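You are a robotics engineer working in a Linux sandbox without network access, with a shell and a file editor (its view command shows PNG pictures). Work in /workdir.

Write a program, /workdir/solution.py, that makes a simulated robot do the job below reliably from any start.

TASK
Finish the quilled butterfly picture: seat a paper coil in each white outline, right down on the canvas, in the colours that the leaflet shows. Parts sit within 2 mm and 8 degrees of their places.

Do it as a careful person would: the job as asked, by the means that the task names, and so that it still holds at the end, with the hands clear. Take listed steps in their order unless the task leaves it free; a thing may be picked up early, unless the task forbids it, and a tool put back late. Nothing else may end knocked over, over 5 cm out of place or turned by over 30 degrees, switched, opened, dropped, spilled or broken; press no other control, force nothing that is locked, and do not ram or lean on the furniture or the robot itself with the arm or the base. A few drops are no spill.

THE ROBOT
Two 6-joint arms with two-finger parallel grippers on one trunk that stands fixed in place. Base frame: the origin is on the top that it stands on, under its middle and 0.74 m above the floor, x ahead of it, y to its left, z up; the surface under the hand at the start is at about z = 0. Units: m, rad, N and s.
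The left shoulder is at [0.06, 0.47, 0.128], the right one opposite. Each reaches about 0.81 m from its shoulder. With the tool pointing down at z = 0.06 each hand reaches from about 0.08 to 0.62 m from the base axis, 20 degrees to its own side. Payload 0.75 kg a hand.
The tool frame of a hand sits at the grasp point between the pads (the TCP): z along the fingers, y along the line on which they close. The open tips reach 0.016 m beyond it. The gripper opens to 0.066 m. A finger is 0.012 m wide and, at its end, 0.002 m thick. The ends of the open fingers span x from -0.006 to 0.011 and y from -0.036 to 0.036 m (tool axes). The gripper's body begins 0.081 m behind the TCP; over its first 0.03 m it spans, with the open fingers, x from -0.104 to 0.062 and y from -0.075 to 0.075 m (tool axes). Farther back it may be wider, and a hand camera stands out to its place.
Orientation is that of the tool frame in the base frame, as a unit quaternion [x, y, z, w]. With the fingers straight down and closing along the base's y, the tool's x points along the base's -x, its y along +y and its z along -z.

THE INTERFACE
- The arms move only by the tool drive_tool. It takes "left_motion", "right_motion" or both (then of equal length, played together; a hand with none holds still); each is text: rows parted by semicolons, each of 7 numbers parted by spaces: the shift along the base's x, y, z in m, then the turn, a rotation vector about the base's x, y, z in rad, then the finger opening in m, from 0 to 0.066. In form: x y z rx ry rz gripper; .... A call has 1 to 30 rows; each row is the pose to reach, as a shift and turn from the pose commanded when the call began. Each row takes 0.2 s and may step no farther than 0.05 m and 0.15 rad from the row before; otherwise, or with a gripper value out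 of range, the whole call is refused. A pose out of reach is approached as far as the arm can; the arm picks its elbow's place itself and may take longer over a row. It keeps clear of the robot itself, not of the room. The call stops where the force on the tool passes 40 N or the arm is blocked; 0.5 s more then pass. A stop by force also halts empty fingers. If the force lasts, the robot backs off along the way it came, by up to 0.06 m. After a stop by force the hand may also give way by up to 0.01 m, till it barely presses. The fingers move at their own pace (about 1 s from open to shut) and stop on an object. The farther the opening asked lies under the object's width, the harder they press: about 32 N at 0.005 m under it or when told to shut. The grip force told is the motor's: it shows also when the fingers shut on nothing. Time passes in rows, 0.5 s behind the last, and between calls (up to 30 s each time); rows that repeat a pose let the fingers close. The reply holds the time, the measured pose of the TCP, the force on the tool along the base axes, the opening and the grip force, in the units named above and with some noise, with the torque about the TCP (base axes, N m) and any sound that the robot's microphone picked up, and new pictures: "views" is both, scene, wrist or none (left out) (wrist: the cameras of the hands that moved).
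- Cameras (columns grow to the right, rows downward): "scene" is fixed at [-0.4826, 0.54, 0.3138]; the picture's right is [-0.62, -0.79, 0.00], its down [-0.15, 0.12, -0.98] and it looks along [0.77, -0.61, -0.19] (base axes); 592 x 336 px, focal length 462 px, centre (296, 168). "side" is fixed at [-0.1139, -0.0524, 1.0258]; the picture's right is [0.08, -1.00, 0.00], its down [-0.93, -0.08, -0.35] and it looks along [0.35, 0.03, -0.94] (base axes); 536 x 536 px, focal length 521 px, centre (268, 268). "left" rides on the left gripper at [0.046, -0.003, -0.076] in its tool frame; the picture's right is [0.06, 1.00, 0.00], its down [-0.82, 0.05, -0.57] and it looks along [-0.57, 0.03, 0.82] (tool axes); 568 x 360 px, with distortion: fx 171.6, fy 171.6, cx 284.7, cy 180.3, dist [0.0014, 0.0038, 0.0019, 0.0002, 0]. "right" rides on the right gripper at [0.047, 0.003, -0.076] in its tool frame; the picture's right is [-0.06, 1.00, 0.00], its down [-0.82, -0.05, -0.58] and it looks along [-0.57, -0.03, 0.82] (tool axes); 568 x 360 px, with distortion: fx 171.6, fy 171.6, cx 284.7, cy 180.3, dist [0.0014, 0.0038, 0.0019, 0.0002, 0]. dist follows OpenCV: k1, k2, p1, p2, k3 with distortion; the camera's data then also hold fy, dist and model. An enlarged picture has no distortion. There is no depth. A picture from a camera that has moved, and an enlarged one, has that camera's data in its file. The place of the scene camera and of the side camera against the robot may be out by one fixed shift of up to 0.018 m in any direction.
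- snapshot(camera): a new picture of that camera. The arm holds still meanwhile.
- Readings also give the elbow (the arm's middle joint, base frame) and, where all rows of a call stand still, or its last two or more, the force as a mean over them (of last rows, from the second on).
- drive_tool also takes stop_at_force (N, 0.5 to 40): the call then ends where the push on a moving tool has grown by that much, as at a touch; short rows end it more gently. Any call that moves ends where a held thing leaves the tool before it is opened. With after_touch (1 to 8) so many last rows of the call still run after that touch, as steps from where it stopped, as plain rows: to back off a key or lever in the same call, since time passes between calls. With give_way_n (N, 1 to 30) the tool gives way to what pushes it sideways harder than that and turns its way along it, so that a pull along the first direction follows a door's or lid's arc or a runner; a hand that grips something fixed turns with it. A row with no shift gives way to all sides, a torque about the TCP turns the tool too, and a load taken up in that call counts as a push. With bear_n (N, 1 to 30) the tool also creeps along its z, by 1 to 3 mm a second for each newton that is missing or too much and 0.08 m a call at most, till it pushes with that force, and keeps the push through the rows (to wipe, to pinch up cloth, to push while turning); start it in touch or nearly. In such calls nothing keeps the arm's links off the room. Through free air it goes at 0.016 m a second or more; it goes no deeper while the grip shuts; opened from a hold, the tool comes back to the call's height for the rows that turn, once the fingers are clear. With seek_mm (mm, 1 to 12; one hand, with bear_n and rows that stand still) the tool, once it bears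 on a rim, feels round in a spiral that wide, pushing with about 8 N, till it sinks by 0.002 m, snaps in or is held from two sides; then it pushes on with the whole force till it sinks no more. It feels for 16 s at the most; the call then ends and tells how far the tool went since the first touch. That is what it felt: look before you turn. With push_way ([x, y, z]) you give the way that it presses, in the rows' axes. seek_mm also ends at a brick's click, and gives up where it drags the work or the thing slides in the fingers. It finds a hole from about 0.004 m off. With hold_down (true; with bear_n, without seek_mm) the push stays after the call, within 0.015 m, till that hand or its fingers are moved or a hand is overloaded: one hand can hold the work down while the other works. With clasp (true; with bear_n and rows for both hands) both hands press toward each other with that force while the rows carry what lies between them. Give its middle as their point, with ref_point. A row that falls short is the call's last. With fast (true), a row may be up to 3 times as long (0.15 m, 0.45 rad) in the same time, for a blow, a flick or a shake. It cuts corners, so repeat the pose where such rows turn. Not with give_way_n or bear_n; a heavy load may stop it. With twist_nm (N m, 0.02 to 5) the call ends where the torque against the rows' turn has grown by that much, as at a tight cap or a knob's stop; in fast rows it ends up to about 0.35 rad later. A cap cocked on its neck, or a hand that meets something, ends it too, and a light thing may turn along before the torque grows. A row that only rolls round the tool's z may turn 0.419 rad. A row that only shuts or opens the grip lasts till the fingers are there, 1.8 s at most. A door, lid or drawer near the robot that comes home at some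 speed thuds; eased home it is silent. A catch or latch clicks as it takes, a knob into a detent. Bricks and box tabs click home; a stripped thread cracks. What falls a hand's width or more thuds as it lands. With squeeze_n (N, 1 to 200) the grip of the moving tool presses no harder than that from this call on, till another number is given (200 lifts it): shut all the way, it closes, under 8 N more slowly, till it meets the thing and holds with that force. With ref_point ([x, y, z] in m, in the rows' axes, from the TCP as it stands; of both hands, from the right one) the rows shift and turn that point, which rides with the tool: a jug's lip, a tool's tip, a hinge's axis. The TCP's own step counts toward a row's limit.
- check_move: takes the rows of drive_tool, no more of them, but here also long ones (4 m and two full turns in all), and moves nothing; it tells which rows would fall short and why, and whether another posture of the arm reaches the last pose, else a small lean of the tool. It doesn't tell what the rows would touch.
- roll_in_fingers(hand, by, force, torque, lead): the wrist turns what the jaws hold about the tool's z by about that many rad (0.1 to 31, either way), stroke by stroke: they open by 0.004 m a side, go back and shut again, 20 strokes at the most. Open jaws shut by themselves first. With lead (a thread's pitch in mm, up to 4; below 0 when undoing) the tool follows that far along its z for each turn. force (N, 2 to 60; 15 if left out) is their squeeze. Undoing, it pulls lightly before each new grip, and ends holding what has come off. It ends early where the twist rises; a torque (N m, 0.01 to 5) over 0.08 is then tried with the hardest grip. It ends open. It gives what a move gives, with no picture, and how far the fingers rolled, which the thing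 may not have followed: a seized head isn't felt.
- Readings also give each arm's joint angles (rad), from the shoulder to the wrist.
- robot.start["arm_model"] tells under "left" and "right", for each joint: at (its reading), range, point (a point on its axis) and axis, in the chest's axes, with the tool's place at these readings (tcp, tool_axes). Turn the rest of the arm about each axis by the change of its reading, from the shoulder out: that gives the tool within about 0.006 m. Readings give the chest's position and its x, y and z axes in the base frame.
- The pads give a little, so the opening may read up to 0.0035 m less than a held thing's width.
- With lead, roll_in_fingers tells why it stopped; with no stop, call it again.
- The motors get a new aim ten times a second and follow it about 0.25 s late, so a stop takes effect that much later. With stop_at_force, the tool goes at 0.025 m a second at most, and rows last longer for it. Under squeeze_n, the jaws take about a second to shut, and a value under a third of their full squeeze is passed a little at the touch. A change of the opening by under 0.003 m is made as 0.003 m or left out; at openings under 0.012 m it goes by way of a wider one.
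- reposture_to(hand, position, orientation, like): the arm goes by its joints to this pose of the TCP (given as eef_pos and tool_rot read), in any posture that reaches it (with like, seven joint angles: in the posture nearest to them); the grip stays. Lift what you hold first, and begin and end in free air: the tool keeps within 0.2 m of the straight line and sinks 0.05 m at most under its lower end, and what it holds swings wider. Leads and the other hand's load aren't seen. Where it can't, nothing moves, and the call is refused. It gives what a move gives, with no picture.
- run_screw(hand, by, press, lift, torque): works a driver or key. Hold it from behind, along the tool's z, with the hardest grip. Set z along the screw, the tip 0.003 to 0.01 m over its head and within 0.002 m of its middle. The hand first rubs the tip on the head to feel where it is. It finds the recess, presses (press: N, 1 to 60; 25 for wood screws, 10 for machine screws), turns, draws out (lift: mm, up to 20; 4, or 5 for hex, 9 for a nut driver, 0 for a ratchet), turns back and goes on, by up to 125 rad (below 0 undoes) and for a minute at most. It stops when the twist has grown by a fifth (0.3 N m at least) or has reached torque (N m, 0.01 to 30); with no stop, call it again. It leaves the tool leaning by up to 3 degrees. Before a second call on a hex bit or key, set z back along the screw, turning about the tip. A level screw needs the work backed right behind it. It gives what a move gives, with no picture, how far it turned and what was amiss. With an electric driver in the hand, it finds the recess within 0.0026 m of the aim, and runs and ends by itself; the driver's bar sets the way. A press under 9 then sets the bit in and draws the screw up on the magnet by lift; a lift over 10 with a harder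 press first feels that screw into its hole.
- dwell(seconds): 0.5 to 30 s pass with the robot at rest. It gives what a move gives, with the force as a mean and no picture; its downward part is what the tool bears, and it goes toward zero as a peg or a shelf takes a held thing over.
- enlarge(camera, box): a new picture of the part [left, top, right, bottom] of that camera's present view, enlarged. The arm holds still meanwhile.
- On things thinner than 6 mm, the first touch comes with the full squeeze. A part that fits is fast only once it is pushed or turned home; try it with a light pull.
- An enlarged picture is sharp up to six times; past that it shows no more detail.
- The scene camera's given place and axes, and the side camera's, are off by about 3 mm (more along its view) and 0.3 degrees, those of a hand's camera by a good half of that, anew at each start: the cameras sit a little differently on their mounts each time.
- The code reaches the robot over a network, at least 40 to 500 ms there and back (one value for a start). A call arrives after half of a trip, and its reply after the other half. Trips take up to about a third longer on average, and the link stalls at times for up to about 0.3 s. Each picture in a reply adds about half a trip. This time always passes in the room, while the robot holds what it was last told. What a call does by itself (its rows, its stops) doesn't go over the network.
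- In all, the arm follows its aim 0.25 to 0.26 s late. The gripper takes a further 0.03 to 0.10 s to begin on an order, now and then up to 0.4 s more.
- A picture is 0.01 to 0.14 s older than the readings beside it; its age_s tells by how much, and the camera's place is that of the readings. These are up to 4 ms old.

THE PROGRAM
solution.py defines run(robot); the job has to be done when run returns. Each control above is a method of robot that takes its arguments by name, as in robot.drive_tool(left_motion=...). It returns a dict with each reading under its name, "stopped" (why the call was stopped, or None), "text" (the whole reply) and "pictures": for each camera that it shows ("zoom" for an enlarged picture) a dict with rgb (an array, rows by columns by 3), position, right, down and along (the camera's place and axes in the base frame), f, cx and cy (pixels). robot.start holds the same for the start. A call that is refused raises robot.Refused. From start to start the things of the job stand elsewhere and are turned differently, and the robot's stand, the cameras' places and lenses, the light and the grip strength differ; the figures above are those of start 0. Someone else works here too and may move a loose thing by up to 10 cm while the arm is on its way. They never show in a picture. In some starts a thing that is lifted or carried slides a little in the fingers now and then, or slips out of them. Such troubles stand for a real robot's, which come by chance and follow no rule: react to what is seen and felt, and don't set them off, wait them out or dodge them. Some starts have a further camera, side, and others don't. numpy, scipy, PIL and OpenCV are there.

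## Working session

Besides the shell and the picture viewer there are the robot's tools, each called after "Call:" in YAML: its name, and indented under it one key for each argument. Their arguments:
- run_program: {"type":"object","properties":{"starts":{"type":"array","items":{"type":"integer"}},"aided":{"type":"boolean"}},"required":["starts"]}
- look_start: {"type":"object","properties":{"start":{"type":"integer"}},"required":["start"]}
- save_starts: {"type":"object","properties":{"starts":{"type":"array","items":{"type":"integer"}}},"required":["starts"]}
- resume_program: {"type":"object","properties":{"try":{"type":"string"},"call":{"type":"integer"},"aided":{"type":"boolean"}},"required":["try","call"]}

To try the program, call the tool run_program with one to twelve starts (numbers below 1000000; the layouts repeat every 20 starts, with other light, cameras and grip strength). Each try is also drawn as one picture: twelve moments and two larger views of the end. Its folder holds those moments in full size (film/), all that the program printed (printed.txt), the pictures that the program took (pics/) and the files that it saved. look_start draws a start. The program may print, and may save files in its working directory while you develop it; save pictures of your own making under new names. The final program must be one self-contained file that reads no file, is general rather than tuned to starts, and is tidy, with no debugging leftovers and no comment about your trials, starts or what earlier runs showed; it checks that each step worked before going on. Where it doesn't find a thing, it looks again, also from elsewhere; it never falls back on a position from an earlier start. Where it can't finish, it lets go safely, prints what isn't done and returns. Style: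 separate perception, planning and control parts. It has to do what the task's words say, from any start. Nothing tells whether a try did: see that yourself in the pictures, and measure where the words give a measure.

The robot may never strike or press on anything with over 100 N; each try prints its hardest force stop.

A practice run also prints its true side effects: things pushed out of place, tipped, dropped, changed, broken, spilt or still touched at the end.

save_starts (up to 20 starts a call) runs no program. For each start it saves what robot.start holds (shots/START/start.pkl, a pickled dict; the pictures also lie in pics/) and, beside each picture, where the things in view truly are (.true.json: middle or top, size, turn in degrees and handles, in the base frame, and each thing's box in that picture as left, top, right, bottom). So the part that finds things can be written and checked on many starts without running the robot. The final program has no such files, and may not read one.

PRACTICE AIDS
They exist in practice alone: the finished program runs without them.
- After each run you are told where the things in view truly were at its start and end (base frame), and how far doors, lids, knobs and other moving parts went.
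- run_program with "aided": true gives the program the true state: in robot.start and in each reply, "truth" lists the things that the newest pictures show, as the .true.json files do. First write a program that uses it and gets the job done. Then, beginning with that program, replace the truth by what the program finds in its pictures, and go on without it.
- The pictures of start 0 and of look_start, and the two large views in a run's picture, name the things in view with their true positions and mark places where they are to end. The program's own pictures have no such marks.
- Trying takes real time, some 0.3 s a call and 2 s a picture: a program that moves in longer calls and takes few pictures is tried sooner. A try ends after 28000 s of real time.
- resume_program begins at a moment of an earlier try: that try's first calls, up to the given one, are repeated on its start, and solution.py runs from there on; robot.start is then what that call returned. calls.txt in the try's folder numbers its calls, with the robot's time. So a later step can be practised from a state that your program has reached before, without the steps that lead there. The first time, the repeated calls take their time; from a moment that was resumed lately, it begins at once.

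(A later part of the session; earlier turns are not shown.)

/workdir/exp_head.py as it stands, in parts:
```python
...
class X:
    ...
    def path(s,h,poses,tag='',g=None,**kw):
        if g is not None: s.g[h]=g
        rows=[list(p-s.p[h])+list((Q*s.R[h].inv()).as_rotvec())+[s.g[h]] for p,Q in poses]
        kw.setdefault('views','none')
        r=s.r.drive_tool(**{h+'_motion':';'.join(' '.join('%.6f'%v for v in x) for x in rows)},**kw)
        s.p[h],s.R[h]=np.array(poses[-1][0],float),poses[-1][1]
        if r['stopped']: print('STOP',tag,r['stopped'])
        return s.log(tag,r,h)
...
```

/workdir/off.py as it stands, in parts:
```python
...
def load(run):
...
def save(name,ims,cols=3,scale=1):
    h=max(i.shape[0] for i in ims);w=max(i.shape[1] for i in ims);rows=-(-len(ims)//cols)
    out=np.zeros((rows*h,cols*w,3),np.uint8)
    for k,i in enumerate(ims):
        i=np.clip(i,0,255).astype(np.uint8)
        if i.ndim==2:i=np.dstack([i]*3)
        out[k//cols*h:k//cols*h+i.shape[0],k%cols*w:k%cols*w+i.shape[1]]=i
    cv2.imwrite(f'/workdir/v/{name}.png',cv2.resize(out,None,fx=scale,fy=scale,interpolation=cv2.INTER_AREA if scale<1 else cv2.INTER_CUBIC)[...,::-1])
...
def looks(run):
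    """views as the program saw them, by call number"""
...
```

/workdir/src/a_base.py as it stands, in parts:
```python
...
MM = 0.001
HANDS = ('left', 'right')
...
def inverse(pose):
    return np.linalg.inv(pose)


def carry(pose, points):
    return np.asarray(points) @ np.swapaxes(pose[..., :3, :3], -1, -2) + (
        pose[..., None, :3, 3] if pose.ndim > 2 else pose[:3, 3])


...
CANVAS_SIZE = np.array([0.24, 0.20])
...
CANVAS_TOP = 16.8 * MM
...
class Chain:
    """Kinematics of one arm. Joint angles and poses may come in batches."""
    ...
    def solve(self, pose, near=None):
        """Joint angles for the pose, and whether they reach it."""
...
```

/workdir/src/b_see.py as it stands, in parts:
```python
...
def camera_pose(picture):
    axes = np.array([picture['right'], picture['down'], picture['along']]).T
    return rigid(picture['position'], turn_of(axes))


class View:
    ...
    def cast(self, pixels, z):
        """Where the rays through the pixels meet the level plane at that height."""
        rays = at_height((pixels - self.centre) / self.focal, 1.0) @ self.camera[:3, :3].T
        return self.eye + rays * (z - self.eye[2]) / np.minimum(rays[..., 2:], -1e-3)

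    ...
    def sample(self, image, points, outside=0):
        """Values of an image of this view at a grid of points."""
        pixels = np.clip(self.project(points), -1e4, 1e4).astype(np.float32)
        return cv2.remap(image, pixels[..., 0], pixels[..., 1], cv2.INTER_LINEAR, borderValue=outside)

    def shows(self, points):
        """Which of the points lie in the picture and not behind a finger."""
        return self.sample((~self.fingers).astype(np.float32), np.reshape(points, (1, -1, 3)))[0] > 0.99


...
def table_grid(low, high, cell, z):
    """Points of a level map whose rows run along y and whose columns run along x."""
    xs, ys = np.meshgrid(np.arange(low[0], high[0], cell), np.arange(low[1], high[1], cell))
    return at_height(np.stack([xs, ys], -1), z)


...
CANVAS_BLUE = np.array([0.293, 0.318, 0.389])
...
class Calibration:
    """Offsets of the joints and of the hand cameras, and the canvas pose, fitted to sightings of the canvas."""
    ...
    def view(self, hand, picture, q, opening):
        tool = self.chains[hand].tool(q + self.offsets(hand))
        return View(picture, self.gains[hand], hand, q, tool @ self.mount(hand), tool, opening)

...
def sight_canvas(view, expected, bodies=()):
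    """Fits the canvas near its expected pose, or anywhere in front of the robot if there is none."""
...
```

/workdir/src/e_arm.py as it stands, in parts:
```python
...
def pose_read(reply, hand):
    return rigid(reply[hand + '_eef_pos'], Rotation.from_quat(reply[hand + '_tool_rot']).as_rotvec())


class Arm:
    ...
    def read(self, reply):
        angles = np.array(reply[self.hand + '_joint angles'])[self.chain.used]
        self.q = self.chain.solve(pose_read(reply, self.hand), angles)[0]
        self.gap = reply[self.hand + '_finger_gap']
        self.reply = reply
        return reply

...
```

View /workdir/v/a.png

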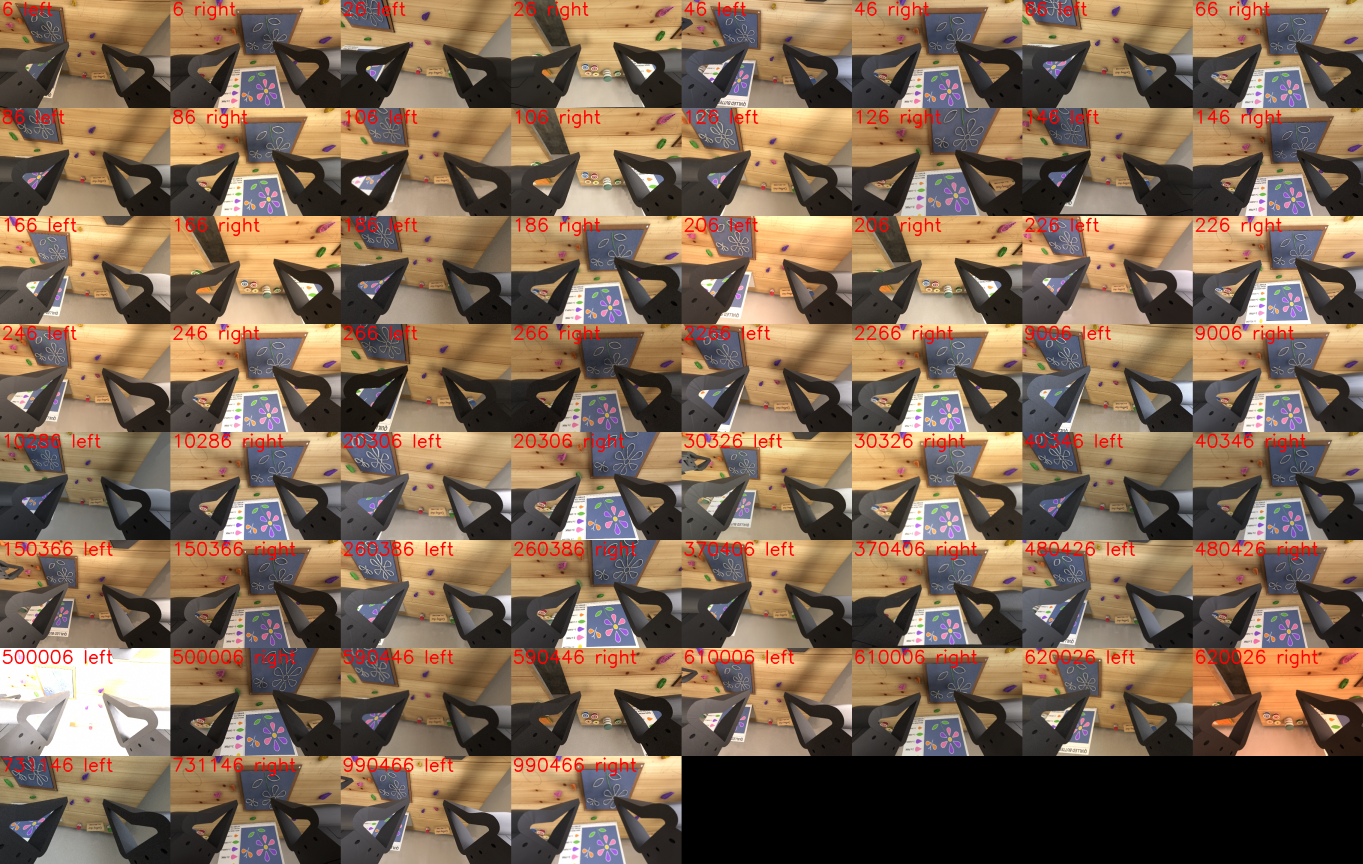

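```bash
cd /workdir; cat > /tmp/a.py <<'E'
exec(open('/workdir/off.py').read())
rows=[]
for d in sorted(glob.glob('runs/03[4-9]*')+glob.glob('runs/045*')):
    if not os.path.exists(d+'/log.pkl'): continue
    L=pickle.load(open(d+'/log.pkl','rb'));st=L[0]['r']
    g=[e for e in L if e['tag']=='look'][-1]['gains']
    cal=Calibration({h:Chain(st,h) for h in HANDS},{h:inverse(pose_read(st,h))@camera_pose(st['pictures'][h]) for h in HANDS})
    for h in HANDS:
        v=cal.view(h,st['pictures'][h],cal.chains[h].solve(pose_read(st,h),np.array(st[h+'_joint angles'])[cal.chains[h].used])[0],st[h+'_finger_gap'])
        px=v.rgb[v.fingers];px=px[px.sum(1)<=np.percentile(px.sum(1),55)]
        m=px.mean(0);f=1/m;f/=f.mean()
        rows.append((d[5:],h,g[h],f,m))
        print(d[5:],h,g[h],f,m.round())
pickle.dump(rows,open('/tmp/fg.pkl','wb'))
A=np.array([np.log(r[3]/r[2]) for r in rows]);print(A.mean(0),A.std(0),np.log([r[2] for r in rows]).std(0))
E
python3 /tmp/a.py | awk 'NR%6==0 || /620026|500006|19017/ {print} END{print}'
```

```text
034_start44 right [0.933 1.019 1.048] [0.829 1.005 1.166] [37. 31. 26.]
034_start47 right [0.967 0.98  1.053] [0.878 0.983 1.139] [35. 32. 27.]
034_start51 right [0.964 0.982 1.053] [0.922 0.981 1.097] [33. 31. 27.]
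035_start42 right [1.005 1.009 0.986] [0.915 1.01  1.074] [36. 33. 31.]
035_start54 right [0.973 0.996 1.031] [0.865 0.994 1.142] [42. 36. 32.]
035_start57 right [0.951 0.99  1.059] [0.886 0.995 1.119] [41. 36. 32.]
036_start10013 right [0.938 0.995 1.067] [0.812 0.984 1.204] [28. 23. 19.]
036_start12012 right [0.924 0.992 1.084] [0.86  1.002 1.138] [47. 40. 35.]
036_start4009 right [0.918 0.999 1.083] [0.835 0.992 1.173] [45. 38. 32.]
036_start7000 right [0.984 0.999 1.017] [0.889 1.004 1.107] [36. 32. 29.]
037_start13002 right [0.933 1.017 1.051] [0.846 1.008 1.146] [47. 40. 35.]
037_start16008 right [0.986 1.005 1.009] [0.9   1.001 1.099] [40. 36. 32.]
037_start19017 left [0.936 0.997 1.068] [0.805 0.98  1.214] [32. 26. 21.]
037_start19017 right [0.877 1.002 1.121] [0.756 0.989 1.256] [40. 30. 24.]
037_start432007 right [0.968 0.974 1.059] [0.888 0.973 1.139] [39. 36. 31.]
039_start500006 left [0.948 0.956 1.096] [0.955 1.008 1.037] [163. 154. 150.]
039_start500006 right [0.985 1.005 1.01 ] [0.887 1.003 1.11 ] [34. 30. 27.]
045_start620026 left [0.955 0.988 1.057] [0.913 0.994 1.093] [46. 43. 39.]
045_start620026 right [1. 1. 1.] [0.645 0.989 1.367] [53. 35. 25.]
045_start620031 right [0.979 1.011 1.011] [0.861 1.016 1.123] [31. 27. 24.]
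045_start79 right [0.891 0.996 1.113] [0.807 0.987 1.206] [60. 49. 40.]
[-0.082  0.002  0.067] [0.05  0.011 0.043] [0.037 0.012 0.039]
```

```bash
cd /workdir; cat > /tmp/a.py <<'E'
exec(open('/workdir/off.py').read())
L,cal,V=looks('039_start500006')
# canvas pixels unclipped
for n in (4,6,38,40,42,44,46,48):
    v=V[n];pts=carry(v.canvas, table_grid(-0.45 * CANVAS_SIZE, 0.45 * CANVAS_SIZE, 5 * MM, CANVAS_TOP))
    px=v.sample(v.picture['rgb'].astype(np.float32),pts).reshape(-1,3)[v.shows(pts)]
    ok=px.max(1)<245;m=np.median(px[ok],0) if ok.any() else np.ones(3);g=CANVAS_BLUE/m
    print(n,ok.mean().round(2),m,g/g.mean())
ims=[]
for n,box in ((62,(400,0,500,70)),(62,(290,130,450,210)),(66,(250,30,350,170)),(74,(230,110,340,240)),(76,(20,110,340,270)),(38,(0,40,100,300)),(4,(0,80,220,240)),(6,(40,110,220,280))):
    im=V[n].picture['rgb'][box[1]:box[3],box[0]:box[2]];s=min(450/im.shape[1],400/im.shape[0]);ims.append(cv2.resize(im,None,fx=s,fy=s,interpolation=cv2.INTER_NEAREST))
save('a',ims,3,1)
r=V[76].picture['rgb']
print('yellow side',r[140:160:4,280:292:4].reshape(-1,3).tolist())
print('yellow face',r[190,258:312:2].tolist())
print('pink side',r[150:165:4,80:92:4].reshape(-1,3).tolist())
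print('pink face',r[200,55:120:2].tolist())
r=V[38].picture['rgb'];print('wing',r[85,18:62:2].tolist())
r=V[4].picture['rgb'];print('wing',r[140,20:50].tolist()); print('frame',r[150,232:250].tolist())
E
python3 /tmp/a.py
```

```text
4 nan [1. 1. 1.] [0.879 0.954 1.167]
6 nan [1. 1. 1.] [0.879 0.954 1.167]
38 0.19 [180.52  191.219 227.316] [0.974 0.998 1.027]
40 0.36 [173.469 184.812 218.211] [0.976 0.994 1.03 ]
42 0.35 [172.967 184.223 217.688] [0.976 0.995 1.03 ]
44 0.24 [173.959 184.672 218.816] [0.975 0.997 1.029]
46 0.24 [174.887 185.623 220.643] [0.976 0.998 1.027]
48 0.25 [176.691 185.125 218.637] [0.965 1.    1.035]
yellow side [[254, 255, 131], [255, 255, 137], [254, 254, 130], [253, 254, 134], [255, 255, 137], [252, 252, 131], [255, 255, 137], [255, 255, 136], [254, 255, 134], [255, 255, 139], [255, 255, 136], [251, 251, 129], [255, 255, 137], [255, 254, 136], [255, 255, 137]]
yellow face [[255, 255, 166], [255, 253, 158], [255, 233, 118], [255, 255, 167], [176, 142, 18], [255, 255, 162], [255, 229, 112], [255, 252, 155], [255, 255, 180], [238, 215, 97], [255, 255, 193], [214, 194, 72], [255, 255, 153], [255, 252, 158], [255, 255, 166], [255, 255, 149], [218, 193, 61], [255, 255, 178], [255, 255, 141], [255, 249, 142], [255, 255, 152], [214, 185, 56], [255, 255, 170], [226, 193, 75], [255, 255, 159], [255, 255, 153], [255, 249, 144]]
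pink side [[254, 223, 254], [253, 214, 254], [253, 208, 253], [255, 232, 255], [253, 230, 253], [252, 219, 252], [254, 236, 254], [253, 233, 254], [254, 226, 254], [255, 239, 254], [255, 237, 255], [255, 231, 255]]
pink face [[192, 84, 129], [255, 244, 255], [213, 111, 158], [240, 154, 192], [255, 247, 255], [233, 117, 165], [255, 245, 255], [255, 213, 241], [235, 112, 157], [255, 245, 255], [255, 249, 255], [255, 246, 255], [255, 219, 253], [149, 81, 108], [255, 250, 255], [210, 130, 168], [234, 160, 196], [255, 248, 255], [197, 95, 142], [255, 244, 255], [255, 191, 224], [207, 122, 156], [255, 246, 255], [206, 120, 164], [255, 228, 255], [255, 246, 255], [196, 112, 161], [255, 245, 255], [248, 215, 241], [254, 208, 246], [255, 212, 249], [255, 215, 254], [255, 250, 255]]
wing [[255, 255, 254], [255, 255, 242], [253, 250, 182], [219, 209, 105], [251, 236, 129], [255, 254, 148], [255, 255, 154], [255, 250, 144], [236, 224, 125], [255, 255, 166], [255, 255, 167], [255, 248, 144], [255, 255, 145], [239, 225, 119], [255, 246, 146], [255, 255, 161], [255, 254, 153], [255, 255, 153], [255, 255, 152], [254, 254, 151], [255, 255, 158], [255, 255, 208]]
wing [[255, 255, 255], [255, 255, 255], [255, 254, 250], [255, 255, 233], [252, 252, 199], [255, 254, 176], [255, 255, 166], [255, 254, 153], [255, 254, 150], [253, 255, 150], [251, 252, 150], [255, 255, 162], [255, 254, 167], [252, 251, 165], [255, 254, 170], [255, 253, 175], [255, 255, 183], [255, 255, 187], [254, 253, 187], [255, 255, 189], [254, 254, 187], [255, 255, 188], [254, 254, 187], [255, 254, 186], [255, 254, 184], [254, 253, 183], [255, 255, 184], [255, 255, 185], [255, 253, 187], [255, 255, 206]]
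frame [[255, 255, 255], [255, 255, 248], [255, 255, 229], [240, 225, 168], [255, 241, 171], [255, 241, 167], [254, 238, 163], [255, 241, 165], [255, 237, 161], [255, 234, 160], [255, 230, 157], [255, 225, 154], [253, 220, 150], [255, 219, 149], [255, 220, 146], [255, 221, 148], [255, 220, 148], [255, 218, 146]]/tmp/a.py:8: RuntimeWarning: Mean of empty slice.
  print(n,ok.mean().round(2),m,g/g.mean())
numpy/_core/_methods.py:144: RuntimeWarning: invalid value encountered in scalar divide
  ret = ret.dtype.type(ret / rcount)
```

View /workdir/v/a.png

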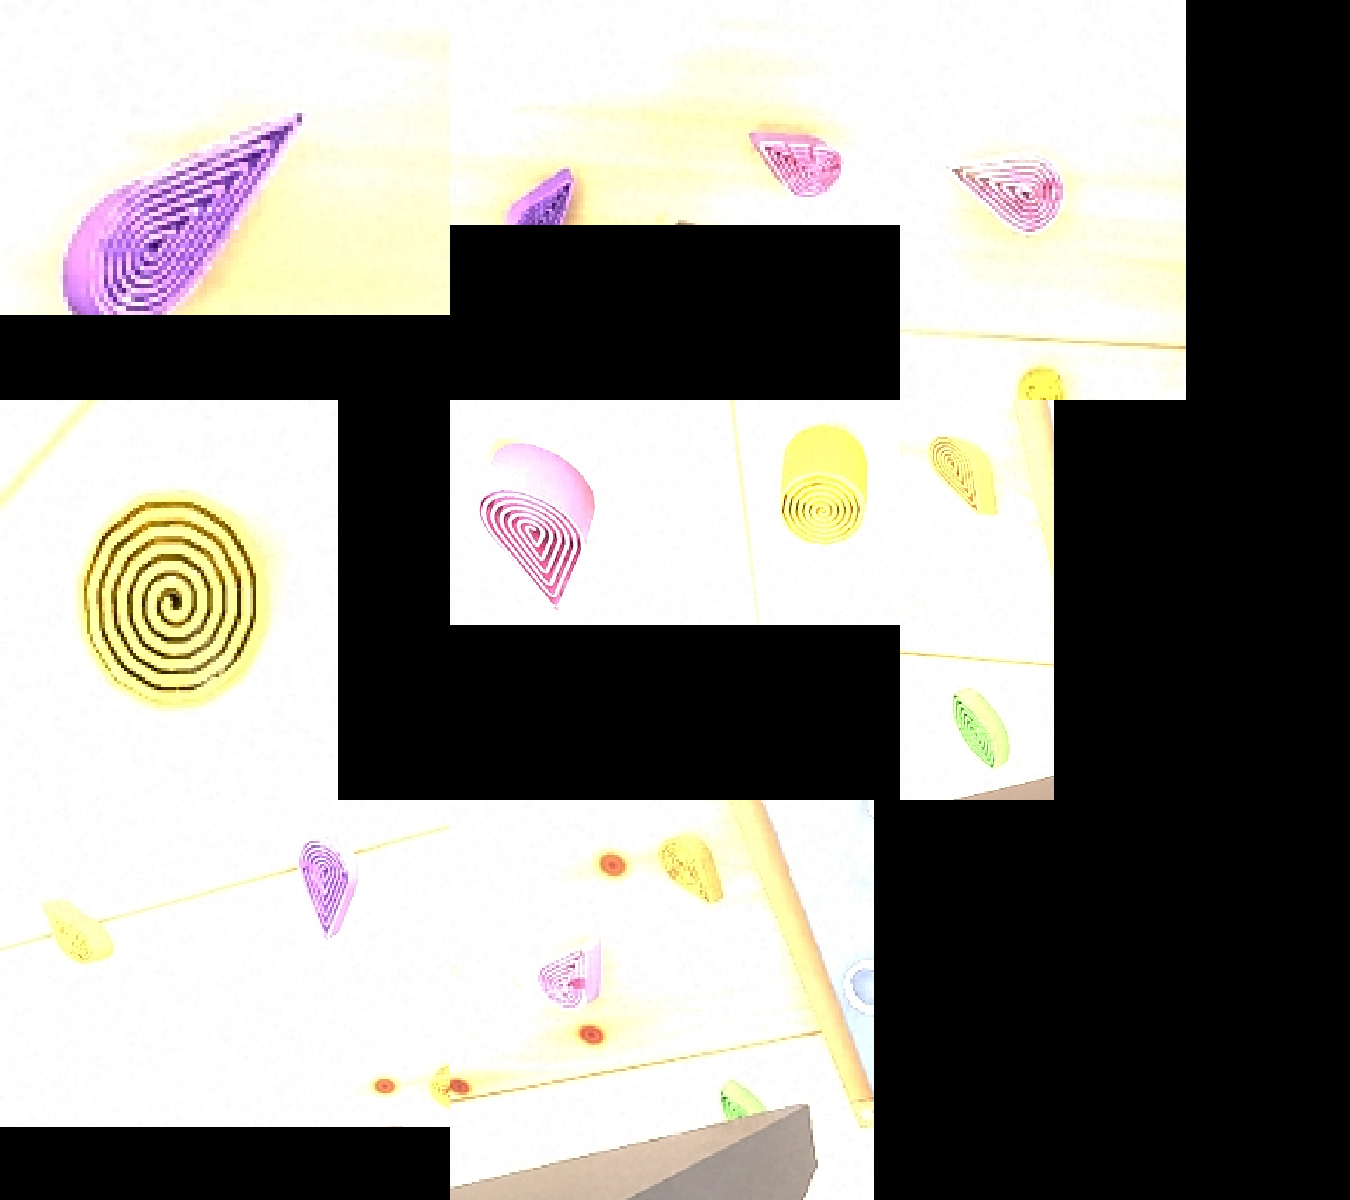

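```bash
cd /workdir; ls *.py src; cat > /tmp/a.py <<'E'
exec(open('/workdir/off.py').read())
# exposure measures in start pictures
rows=pickle.load(open('/tmp/cast.pkl','rb'))
R=[]
for r in rows:
    if r[1] in HANDS:
        g=r[-1][...,1];R.append((np.percentile(g,75),np.percentile(g,80),np.percentile(g,25),np.median(g[:120]),r[0],r[1]))
for k in range(4):
    S=sorted(R,key=lambda r:r[k]);print([(int(s[k]),s[4]) for s in S[:4]],np.median([s[k] for s in S]),[(int(s[k]),s[4]) for s in S[-6:]])
L,cal,V=looks('039_start500006')
for n in range(38,61,2):
    v=V[n];fit=sight_canvas(v,v.canvas);print(n,fit and (fit.visible,round(fit.share,2)))
E
python3 /tmp/a.py; sed -n 1,200p runs/039_start500006/trace.txt | grep -n -A12 'left' | head -90
```

```text
an1.py
an2.py
an3.py
an4.py
an5.py
an7.py
ba.py
ba2.py
cal1.py
exp_head.py
hy.py
inject.py
kin.py
lg.py
lj.py
mont.py
mv.py
off.py
plot.py
ranges.py
reach.py
rect.py
sheet.py
showlog.py
solution.py
t1.py
t2.py
t3.py
t4.py
t5.py
t6.py
t7.py
t_cal.py
t_coil.py
t_col.py
t_plan.py
t_reach.py
truth.py
vis0.py

src:
a_base.py
b_see.py
c0_spiral.py
c1_leaflet.py
c2_scene.py
c_coil.py
d_plan.py
dev.py
e_arm.py
f_job.py
g_work.py
[(99, '620039'), (103, '30'), (107, '400005'), (110, '620034')] 144.5 [(196, '23'), (204, '65'), (210, '54'), (211, '610019'), (216, '620031'), (255, '500006')]
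[(103, '620039'), (111, '30'), (114, '400005'), (116, '620034')] 151.0 [(206, '23'), (209, '65'), (217, '54'), (219, '610019'), (222, '620031'), (255, '500006')]
[(22, '10013'), (24, '610017'), (26, '610017'), (27, '400005')] 52.0 [(88, '17'), (89, '2264'), (89, '600007'), (90, '166'), (97, '2276'), (196, '500006')]
[(80, '620039'), (81, '30'), (90, '2262'), (91, '5001')] 125.0 [(185, '30326'), (185, '226'), (188, '65'), (196, '610019'), (204, '620031'), (255, '500006')]
38 (588, 0.92)
40 (541, 0.97)
42 (420, 0.93)
44 (538, 0.85)
46 (510, 0.88)
48 (444, 0.9)
50 (588, 0.87)
52 (533, 0.84)
54 (414, 0.89)
56 (538, 0.86)
58 (509, 0.93)
60 (440, 0.93)
60:===== 226 left petal purple cost 0.00 3 [352.08 392.6    0.92   0.     0.   136.49] [  1.    0.   24.5   0.  180.    0. ]
61-    230 spiral 0.88 [ 1.54  0.85 -0.05  0.2   0.03 -0.36]
62-    232 spiral 0.88 [-0.09 -0.31  0.42  0.38 -0.05  0.25]
63-    stage [ -1.31   0.22 -17.23   0.05   0.04  -0.06]
64-    down [-0.06 -0.58 -0.01 -0.25 -0.03 -0.12]
65-    grip 0.024 17.5
66-    236 spiral 0.81 [-0.06  1.09 -1.87  1.35  0.56  0.09]
67-    236 spiral 0.82 False
68-  -- 237 [0. 0.]
69-    241 spiral 0.77 [-0.05  0.01  0.07 -0.25  0.41  0.01]
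70-    241 spiral 0.77 False
71-    exact (41, 0.63) [ 0.04  0.3  -0.7   0.51 -0.05  1.03]
72-    canvas None None
--
96:===== 254 left petal purple cost 0.00 6 [527.31 306.63   0.92   0.     0.   152.06] [  -1.     0.    24.5 -180.     0.     0. ]
97-    256 spiral 0.88 [ 0.3  -0.07  0.47 -0.02 -0.3   0.64]
98-    258 spiral 0.87 [ 0.28 -0.07  0.39 -0.19 -0.5   0.03]
99-    stage [  0.33   0.88 -16.96   0.08   0.11   0.08]
100-    down [ 0.22 -0.4   0.39  0.07  0.   -0.33]
101-    grip 0.024 17.0
102-    262 spiral 0.85 [ 0.84  0.9  -0.93 -0.78 -1.71  1.18]
103-  -- 263 [0. 0.]
104-    265 spiral 0.77 [-0.32 -0.72 -0.97 -1.01  0.38  0.43]
105-    265 spiral 0.77 False
106-    exact (40, 0.62) [ 0.41  0.95  1.03  0.04 -0.25 -0.13]
107-    canvas (130, 0.78) [ 0.04 -0.16  0.03  0.01 -0.02  0.14]
108-    267 spiral 0.79 [-0.36 -0.95 -0.96 -0.3   0.19  0.01]
--
168:===== 319 left petal pink cost 0.11 1 [180.24  51.28   1.23   0.     0.   149.56] [ -2.12   0.    25.07 179.49  -0.    13.49]
169-    322 spiral 0.81 [-0.91 -3.34 -0.11  0.06  0.29  0.16]
170-    322 spiral 0.81 False
171-    322 spiral 0.81 False
172-    324 spiral 0.81 [ 0.1  -0.22 -0.21 -0.14 -0.08  0.02]
173-    324 spiral 0.81 False
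174-    324 spiral 0.81 False
175-    stage [ -1.18  -0.67 -17.89   0.05   0.02  -0.17]
176-    down [ 0.33  1.1  -0.88 -0.14  0.02 -0.15]
177-    grip 0.024 17.9
178-    328 spiral 0.80 [-0.31 -0.83 -1.04 -0.96 -1.47 -0.46]
179-    328 spiral 0.80 False
180-  -- 329 [0. 0.]
```

```bash
cd /workdir; cat inject.py | head -40; cat /tmp/ed.py; grep -n '#D' src/c*.py src/b_see.py src/e_arm.py; awk '/=====/{p=($3=="left")} p' runs/039_start500006/trace.txt | grep -E '=====|exact|canvas|contact|hover' | cut -c1-150; cat > /tmp/a.py <<'E'
exec(open('/workdir/off.py').read())
rows=pickle.load(open('/tmp/fg.pkl','rb'))
for pc in (10,15,20,25):
  A=[]
  for d,h,g,f,m in rows:
    px=cv2.imread(f'runs/{d}/pics/000_{h}.png')[...,::-1].reshape(-1,3).astype(float)
    m=px[px.sum(1)<=np.percentile(px.sum(1),pc)].mean(0)
    if '620026' in d or '500006' in d: print(d,h,m);continue
    s=m*g;A.append(s/s.sum())
  A=np.array(A);print(pc,A.mean(0),A.std(0),A.min(0),A.max(0))
E
python3 /tmp/a.py
```

```text
# ---- practice only: let go of the coil on the way, to exercise the recovery ----
_bring = Transfer.bring
_dropped = set()
_rng = np.random.default_rng()
def _bring2(self, goal):
    key = self.move.outline and self.scene.outlines.index(self.move.outline)
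    if self.move.outline is not None and key not in _dropped and type(self) is Transfer:
        _dropped.add(key)
        if _rng.random() < INJECT:
            arm = self.arm
            tool = goal @ inverse(self.held)
            q, cost = self.space.rate(arm.hand, raised(tool, TRAVEL_HEIGHT - goal[2, 3])[None], arm.gap, self.coil)
            way = self.space.route(arm.hand, arm.q + arm.offsets, q[0], arm.opening, self.coil) if cost[0] < NO_WAY else None
            if way is not None:
                arm.follow(way[:_rng.integers(1, len(way) + 1)] - arm.offsets)
                here, tilt = arm.tool, 0.0
                if _rng.random() < TILTED:
                    for t in _rng.permutation([0.95, -0.95]):
                        there = raised(here, 0.004) @ rigid(turn=(t, 0, 0))
                        qq, ok = arm.chain.solve(there, arm.q + arm.offsets)
                        if ok and self.space.strain(arm.hand, qq[None])[0] < 3 and min(self.space.clearance(arm.hand, qq[None], 0.05, self.coil))[0] > 0.008 and np.abs(qq - arm.q).max() < 1.6:
                            arm.go(there); tilt = t
                            break
                STAT.append('INJ%.0f' % (tilt * 57))
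                arm.grip(0.06)
                arm.go(raised(arm.tool, 0.02))
                arm.go(raised(here, 0.02))
                arm.grip(0.0)
                self.check_grip()
    return _bring(self, goal)
Transfer.bring = _bring2
INJECT, TILTED = 0.5, 1.0
def sub(path, old, new, count=1):
    s=open(path).read(); assert s.count(old)>=1, (path, old); open(path,'w').write(s.replace(old,new,count))
def cut(path, start, end, new=''):
    s=open(path).read(); i=s.index(start); j=s.index(end,i) if end else len(s); open(path,'w').write(s[:i]+new+s[j:])
src/c0_spiral.py:108:        note('spiral', kind=coil.kind.name, colour=coil.colour, before=coil.pose, pose=pose, spread=spread, score=score)  #D
src/c0_spiral.py:109:        print('   ', ncall(), 'spiral %.2f' % score, score > needed and offset(coil.pose, pose) * U)  #D
src/c0_spiral.py:128:    print('    seated? aside %.1f tilt %.1f foot %.1f' % (norm(aside) * 1e3, 57.3 * tilt_of(inverse(goal) @ coil.pose), foot_height(coil, goal) * 1e3))  #D
src/c2_scene.py:135:            print('    edges', fit and (fit.visible, round(fit.share, 2)), fit and offset(coil.pose, fit.pose) * U)  #D
src/c2_scene.py:136:            STAT.append('e')  #D
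src/c2_scene.py:149:        note('canvas', before=expected, pose=fit and fit.pose, bodies=self.tops())  #D
src/c2_scene.py:150:        print('    canvas', fit and (fit.visible, round(fit.share, 2)), fit and offset(expected @ inverse(fit.pose) @ rigid(fit.pivot), rigid(fit.pivot)) * U)  #D
src/c2_scene.py:151:        if not fit: STAT.append('c')  #D
src/c_coil.py:192:    print('    triangulated', middle * 1e3, 'miss %.1f' % (norm(ends[0] - ends[1]) * 1e3), 'yaw %.0f widths %.1f %.1f' % (57.3 * yaws[widths.argmin()], 1e3 * widths.min(), 1e3 * widths.max()))  #D
src/e_arm.py:76:            if cut: print('# CUT', ncall(), self.reply['stopped'], [l for l in self.reply['text'].split('\n') if 'out of reach' in l])  #D
===== 226 left petal purple cost 0.00 3 [352.08 392.6    0.92   0.     0.   136.49] [  1.    0.   24.5   0.  180.    0. ]
    exact (41, 0.63) [ 0.04  0.3  -0.7   0.51 -0.05  1.03]
    canvas None None
    exact (41, 0.71) [-0.05 -0.14 -2.48  0.17  0.08 -0.69]
    canvas None None
    hover [ -0.72   0.13 -14.02   0.14  -0.11   1.74] tips 12.1
    exact (42, 0.64) [ 0.08  0.19 -2.    0.24 -0.11 -0.62]
    canvas None None
    exact (42, 0.71) [ 0.04  0.09 -2.2   0.23  0.12 -0.71]
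    canvas None None
    hover [ -0.95   0.4  -16.18  -0.24  -0.04  -0.15] tips 11.8
    251 contact [ 0.53 -0.04 -0.44 -0.07 -1.17  0.1 ] foot 0.2
    canvas (110, 0.55) [-1.02 -0.02 -0.4  -0.02 -0.05 -0.04]
===== 254 left petal purple cost 0.00 6 [527.31 306.63   0.92   0.     0.   152.06] [  -1.     0.    24.5 -180.     0.     0. ]
    exact (40, 0.62) [ 0.41  0.95  1.03  0.04 -0.25 -0.13]
    canvas (130, 0.78) [ 0.04 -0.16  0.03  0.01 -0.02  0.14]
    exact (40, 0.9) [ 0.18  0.98  0.85  0.21  0.8  -0.53]
    canvas (129, 0.81) [-0.28  0.44  0.1   0.02 -0.05 -0.07]
    hover [ -1.61  -0.55 -15.71   0.16  -0.68   0.41] tips 9.8
    270 contact [-0.59 -0.02  0.37  0.96  0.71 -0.8 ] foot 0.6
    canvas (150, 0.78) [ 0.27 -0.43 -0.28  0.01 -0.02 -0.06]
===== 319 left petal pink cost 0.11 1 [180.24  51.28   1.23   0.     0.   149.56] [ -2.12   0.    25.07 179.49  -0.    13.49]
    exact (39, 0.77) [-0.05 -0.4  -2.3   0.24 -0.04  0.91]
    canvas (89, 0.8) [-0.84  0.58 -0.14  0.02 -0.   -0.07]
    exact (39, 0.69) [-0.09 -0.32 -2.21  0.24 -0.23  0.75]
    canvas (90, 0.73) [ 0.51  0.26  0.58 -0.01  0.    0.02]
    hover [ -0.43  -0.77 -14.91   0.    -0.03   0.08] tips 11.6
    336 contact [-1.16  0.77 -2.85 -0.29  0.91  0.08] foot -2.6
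    canvas (115, 0.82) [ 0.36 -0.03 -1.26  0.01  0.02  0.01]
===== 357 left petal purple cost 0.11 2 [179.62  50.69   0.58   0.     0.    -0.39] [   2.12    0.     25.07   -0.   -171.41   -0.  ]
    exact None None
    canvas (60, 0.8) [-1.21  1.17 -0.02  0.    0.02  0.03]
    exact None None
    canvas None None
    hover [  0.33   1.21 -16.01  -0.5    0.21  -0.02] tips 11.0
    375 contact [-1.05  0.32  0.72 -0.5   0.3   0.17] foot 0.9
    canvas (78, 0.6) [ 1.38 -0.48 -0.27  0.02 -0.03  0.01]
===== 378 left leaf green cost 1.56 10 [521.26 -11.25   1.9    0.     0.   108.6 ] [   4.77    0.     24.94   -0.   -151.35   -0.  ]
    exact (37, 0.76) [ 0.12 -0.53 -3.04  0.09  0.04  0.16]
    canvas (53, 0.64) [ 0.4  -1.19 -0.92 -0.02  0.1   0.04]
    exact (37, 0.84) [ 0.11 -0.9  -1.72  0.06  0.07  0.52]
    canvas (45, 0.87) [ 0.2   0.4   0.64 -0.01 -0.03 -0.09]
    hover [ -0.27   1.56 -17.58   0.18   0.09  -0.39] tips 10.0
    397 contact [ 0.32 -0.03 -0.79  0.71  0.84  0.89] foot -0.4
    canvas (35, 0.66) [-0.18 -0.2  -0.16 -0.    0.01 -0.03]
    canvas (161, 0.98) [ 0.42  0.63 -0.97  0.13 -0.46  0.1 ]
    canvas (174, 0.86) [-0.09 -0.06 -1.    0.08 -0.32 -0.02]
    canvas (192, 0.69) [ 0.22 -0.26 -0.84 -0.02 -0.36 -0.03]
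    canvas (50, 1.0) [ 0.68  1.35 -0.46 -0.09 -0.09 -0.01]
    canvas (35, 1.0) [ 1.56  1.13 -0.23 -0.02 -0.07 -0.06]
    canvas (51, 0.94) [ 1.53 -0.12  0.11 -0.03 -0.08  0.02]
    canvas (80, 0.99) [ 1.16 -1.69  0.32  0.04 -0.05  0.12]
===== 545 left wing orange cost 0.06 7 [ 391.17   14.29   18.73   -0.     -0.   -140.4 ] [  -1.     0.    24.5 -180.     0.     0. ]
    canvas (153, 0.89) [-0.05  0.4   0.06  0.    0.02 -0.05]
    canvas (139, 0.96) [ 0.04 -0.46 -0.76  0.    0.09 -0.11]
    canvas (204, 0.89) [ 0.9   0.28 -0.06 -0.05  0.07 -0.02]
    canvas (58, 0.64) [ 1.27  1.33  0.18 -0.01  0.02  0.06]
    canvas (110, 0.83) [ 1.87 -1.08 -0.03 -0.08 -0.   -0.03]
    canvas (160, 0.75) [ 0.74 -2.22  0.02 -0.05  0.03 -0.03]
    canvas (167, 0.83) [ 0.12 -0.26 -0.16  0.02 -0.05 -0.04]
    canvas (162, 0.89) [ 0.32 -0.65 -0.03  0.07 -0.14 -0.02]
    canvas (219, 0.84) [ 0.64  0.14  0.21 -0.1  -0.14 -0.06]
    canvas (151, 0.66) [ 1.27 -1.71  0.71 -0.05 -0.01  0.01]
039_start500006 left [134.166 125.301 119.747]
039_start500006 right [29.446 25.592 22.735]
045_start620026 left [33.219 28.784 23.748]
045_start620026 right [42.355 26.001 16.801]
10 [0.371 0.332 0.297] [0.01  0.003 0.012] [0.353 0.326 0.269] [0.392 0.339 0.318]
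039_start500006 left [141.388 132.411 126.716]
039_start500006 right [30.724 26.792 23.861]
045_start620026 left [36.775 32.666 28.099]
045_start620026 right [45.239 28.233 18.641]
15 [0.367 0.331 0.301] [0.01  0.002 0.011] [0.349 0.326 0.277] [0.389 0.337 0.321]
039_start500006 left [148.934 140.397 135.708]
039_start500006 right [31.944 28.018 25.153]
045_start620026 left [41.636 37.7   33.673]
045_start620026 right [48.787 31.012 21.005]
20 [0.363 0.331 0.307] [0.01  0.002 0.011] [0.344 0.326 0.279] [0.388 0.336 0.327]
039_start500006 left [157.716 149.067 144.786]
039_start500006 right [33.592 29.626 26.795]
045_start620026 left [46.125 42.198 38.447]
045_start620026 right [52.269 33.834 23.563]
25 [0.36 0.33 0.31] [0.01  0.002 0.011] [0.34  0.325 0.281] [0.388 0.336 0.332]
```

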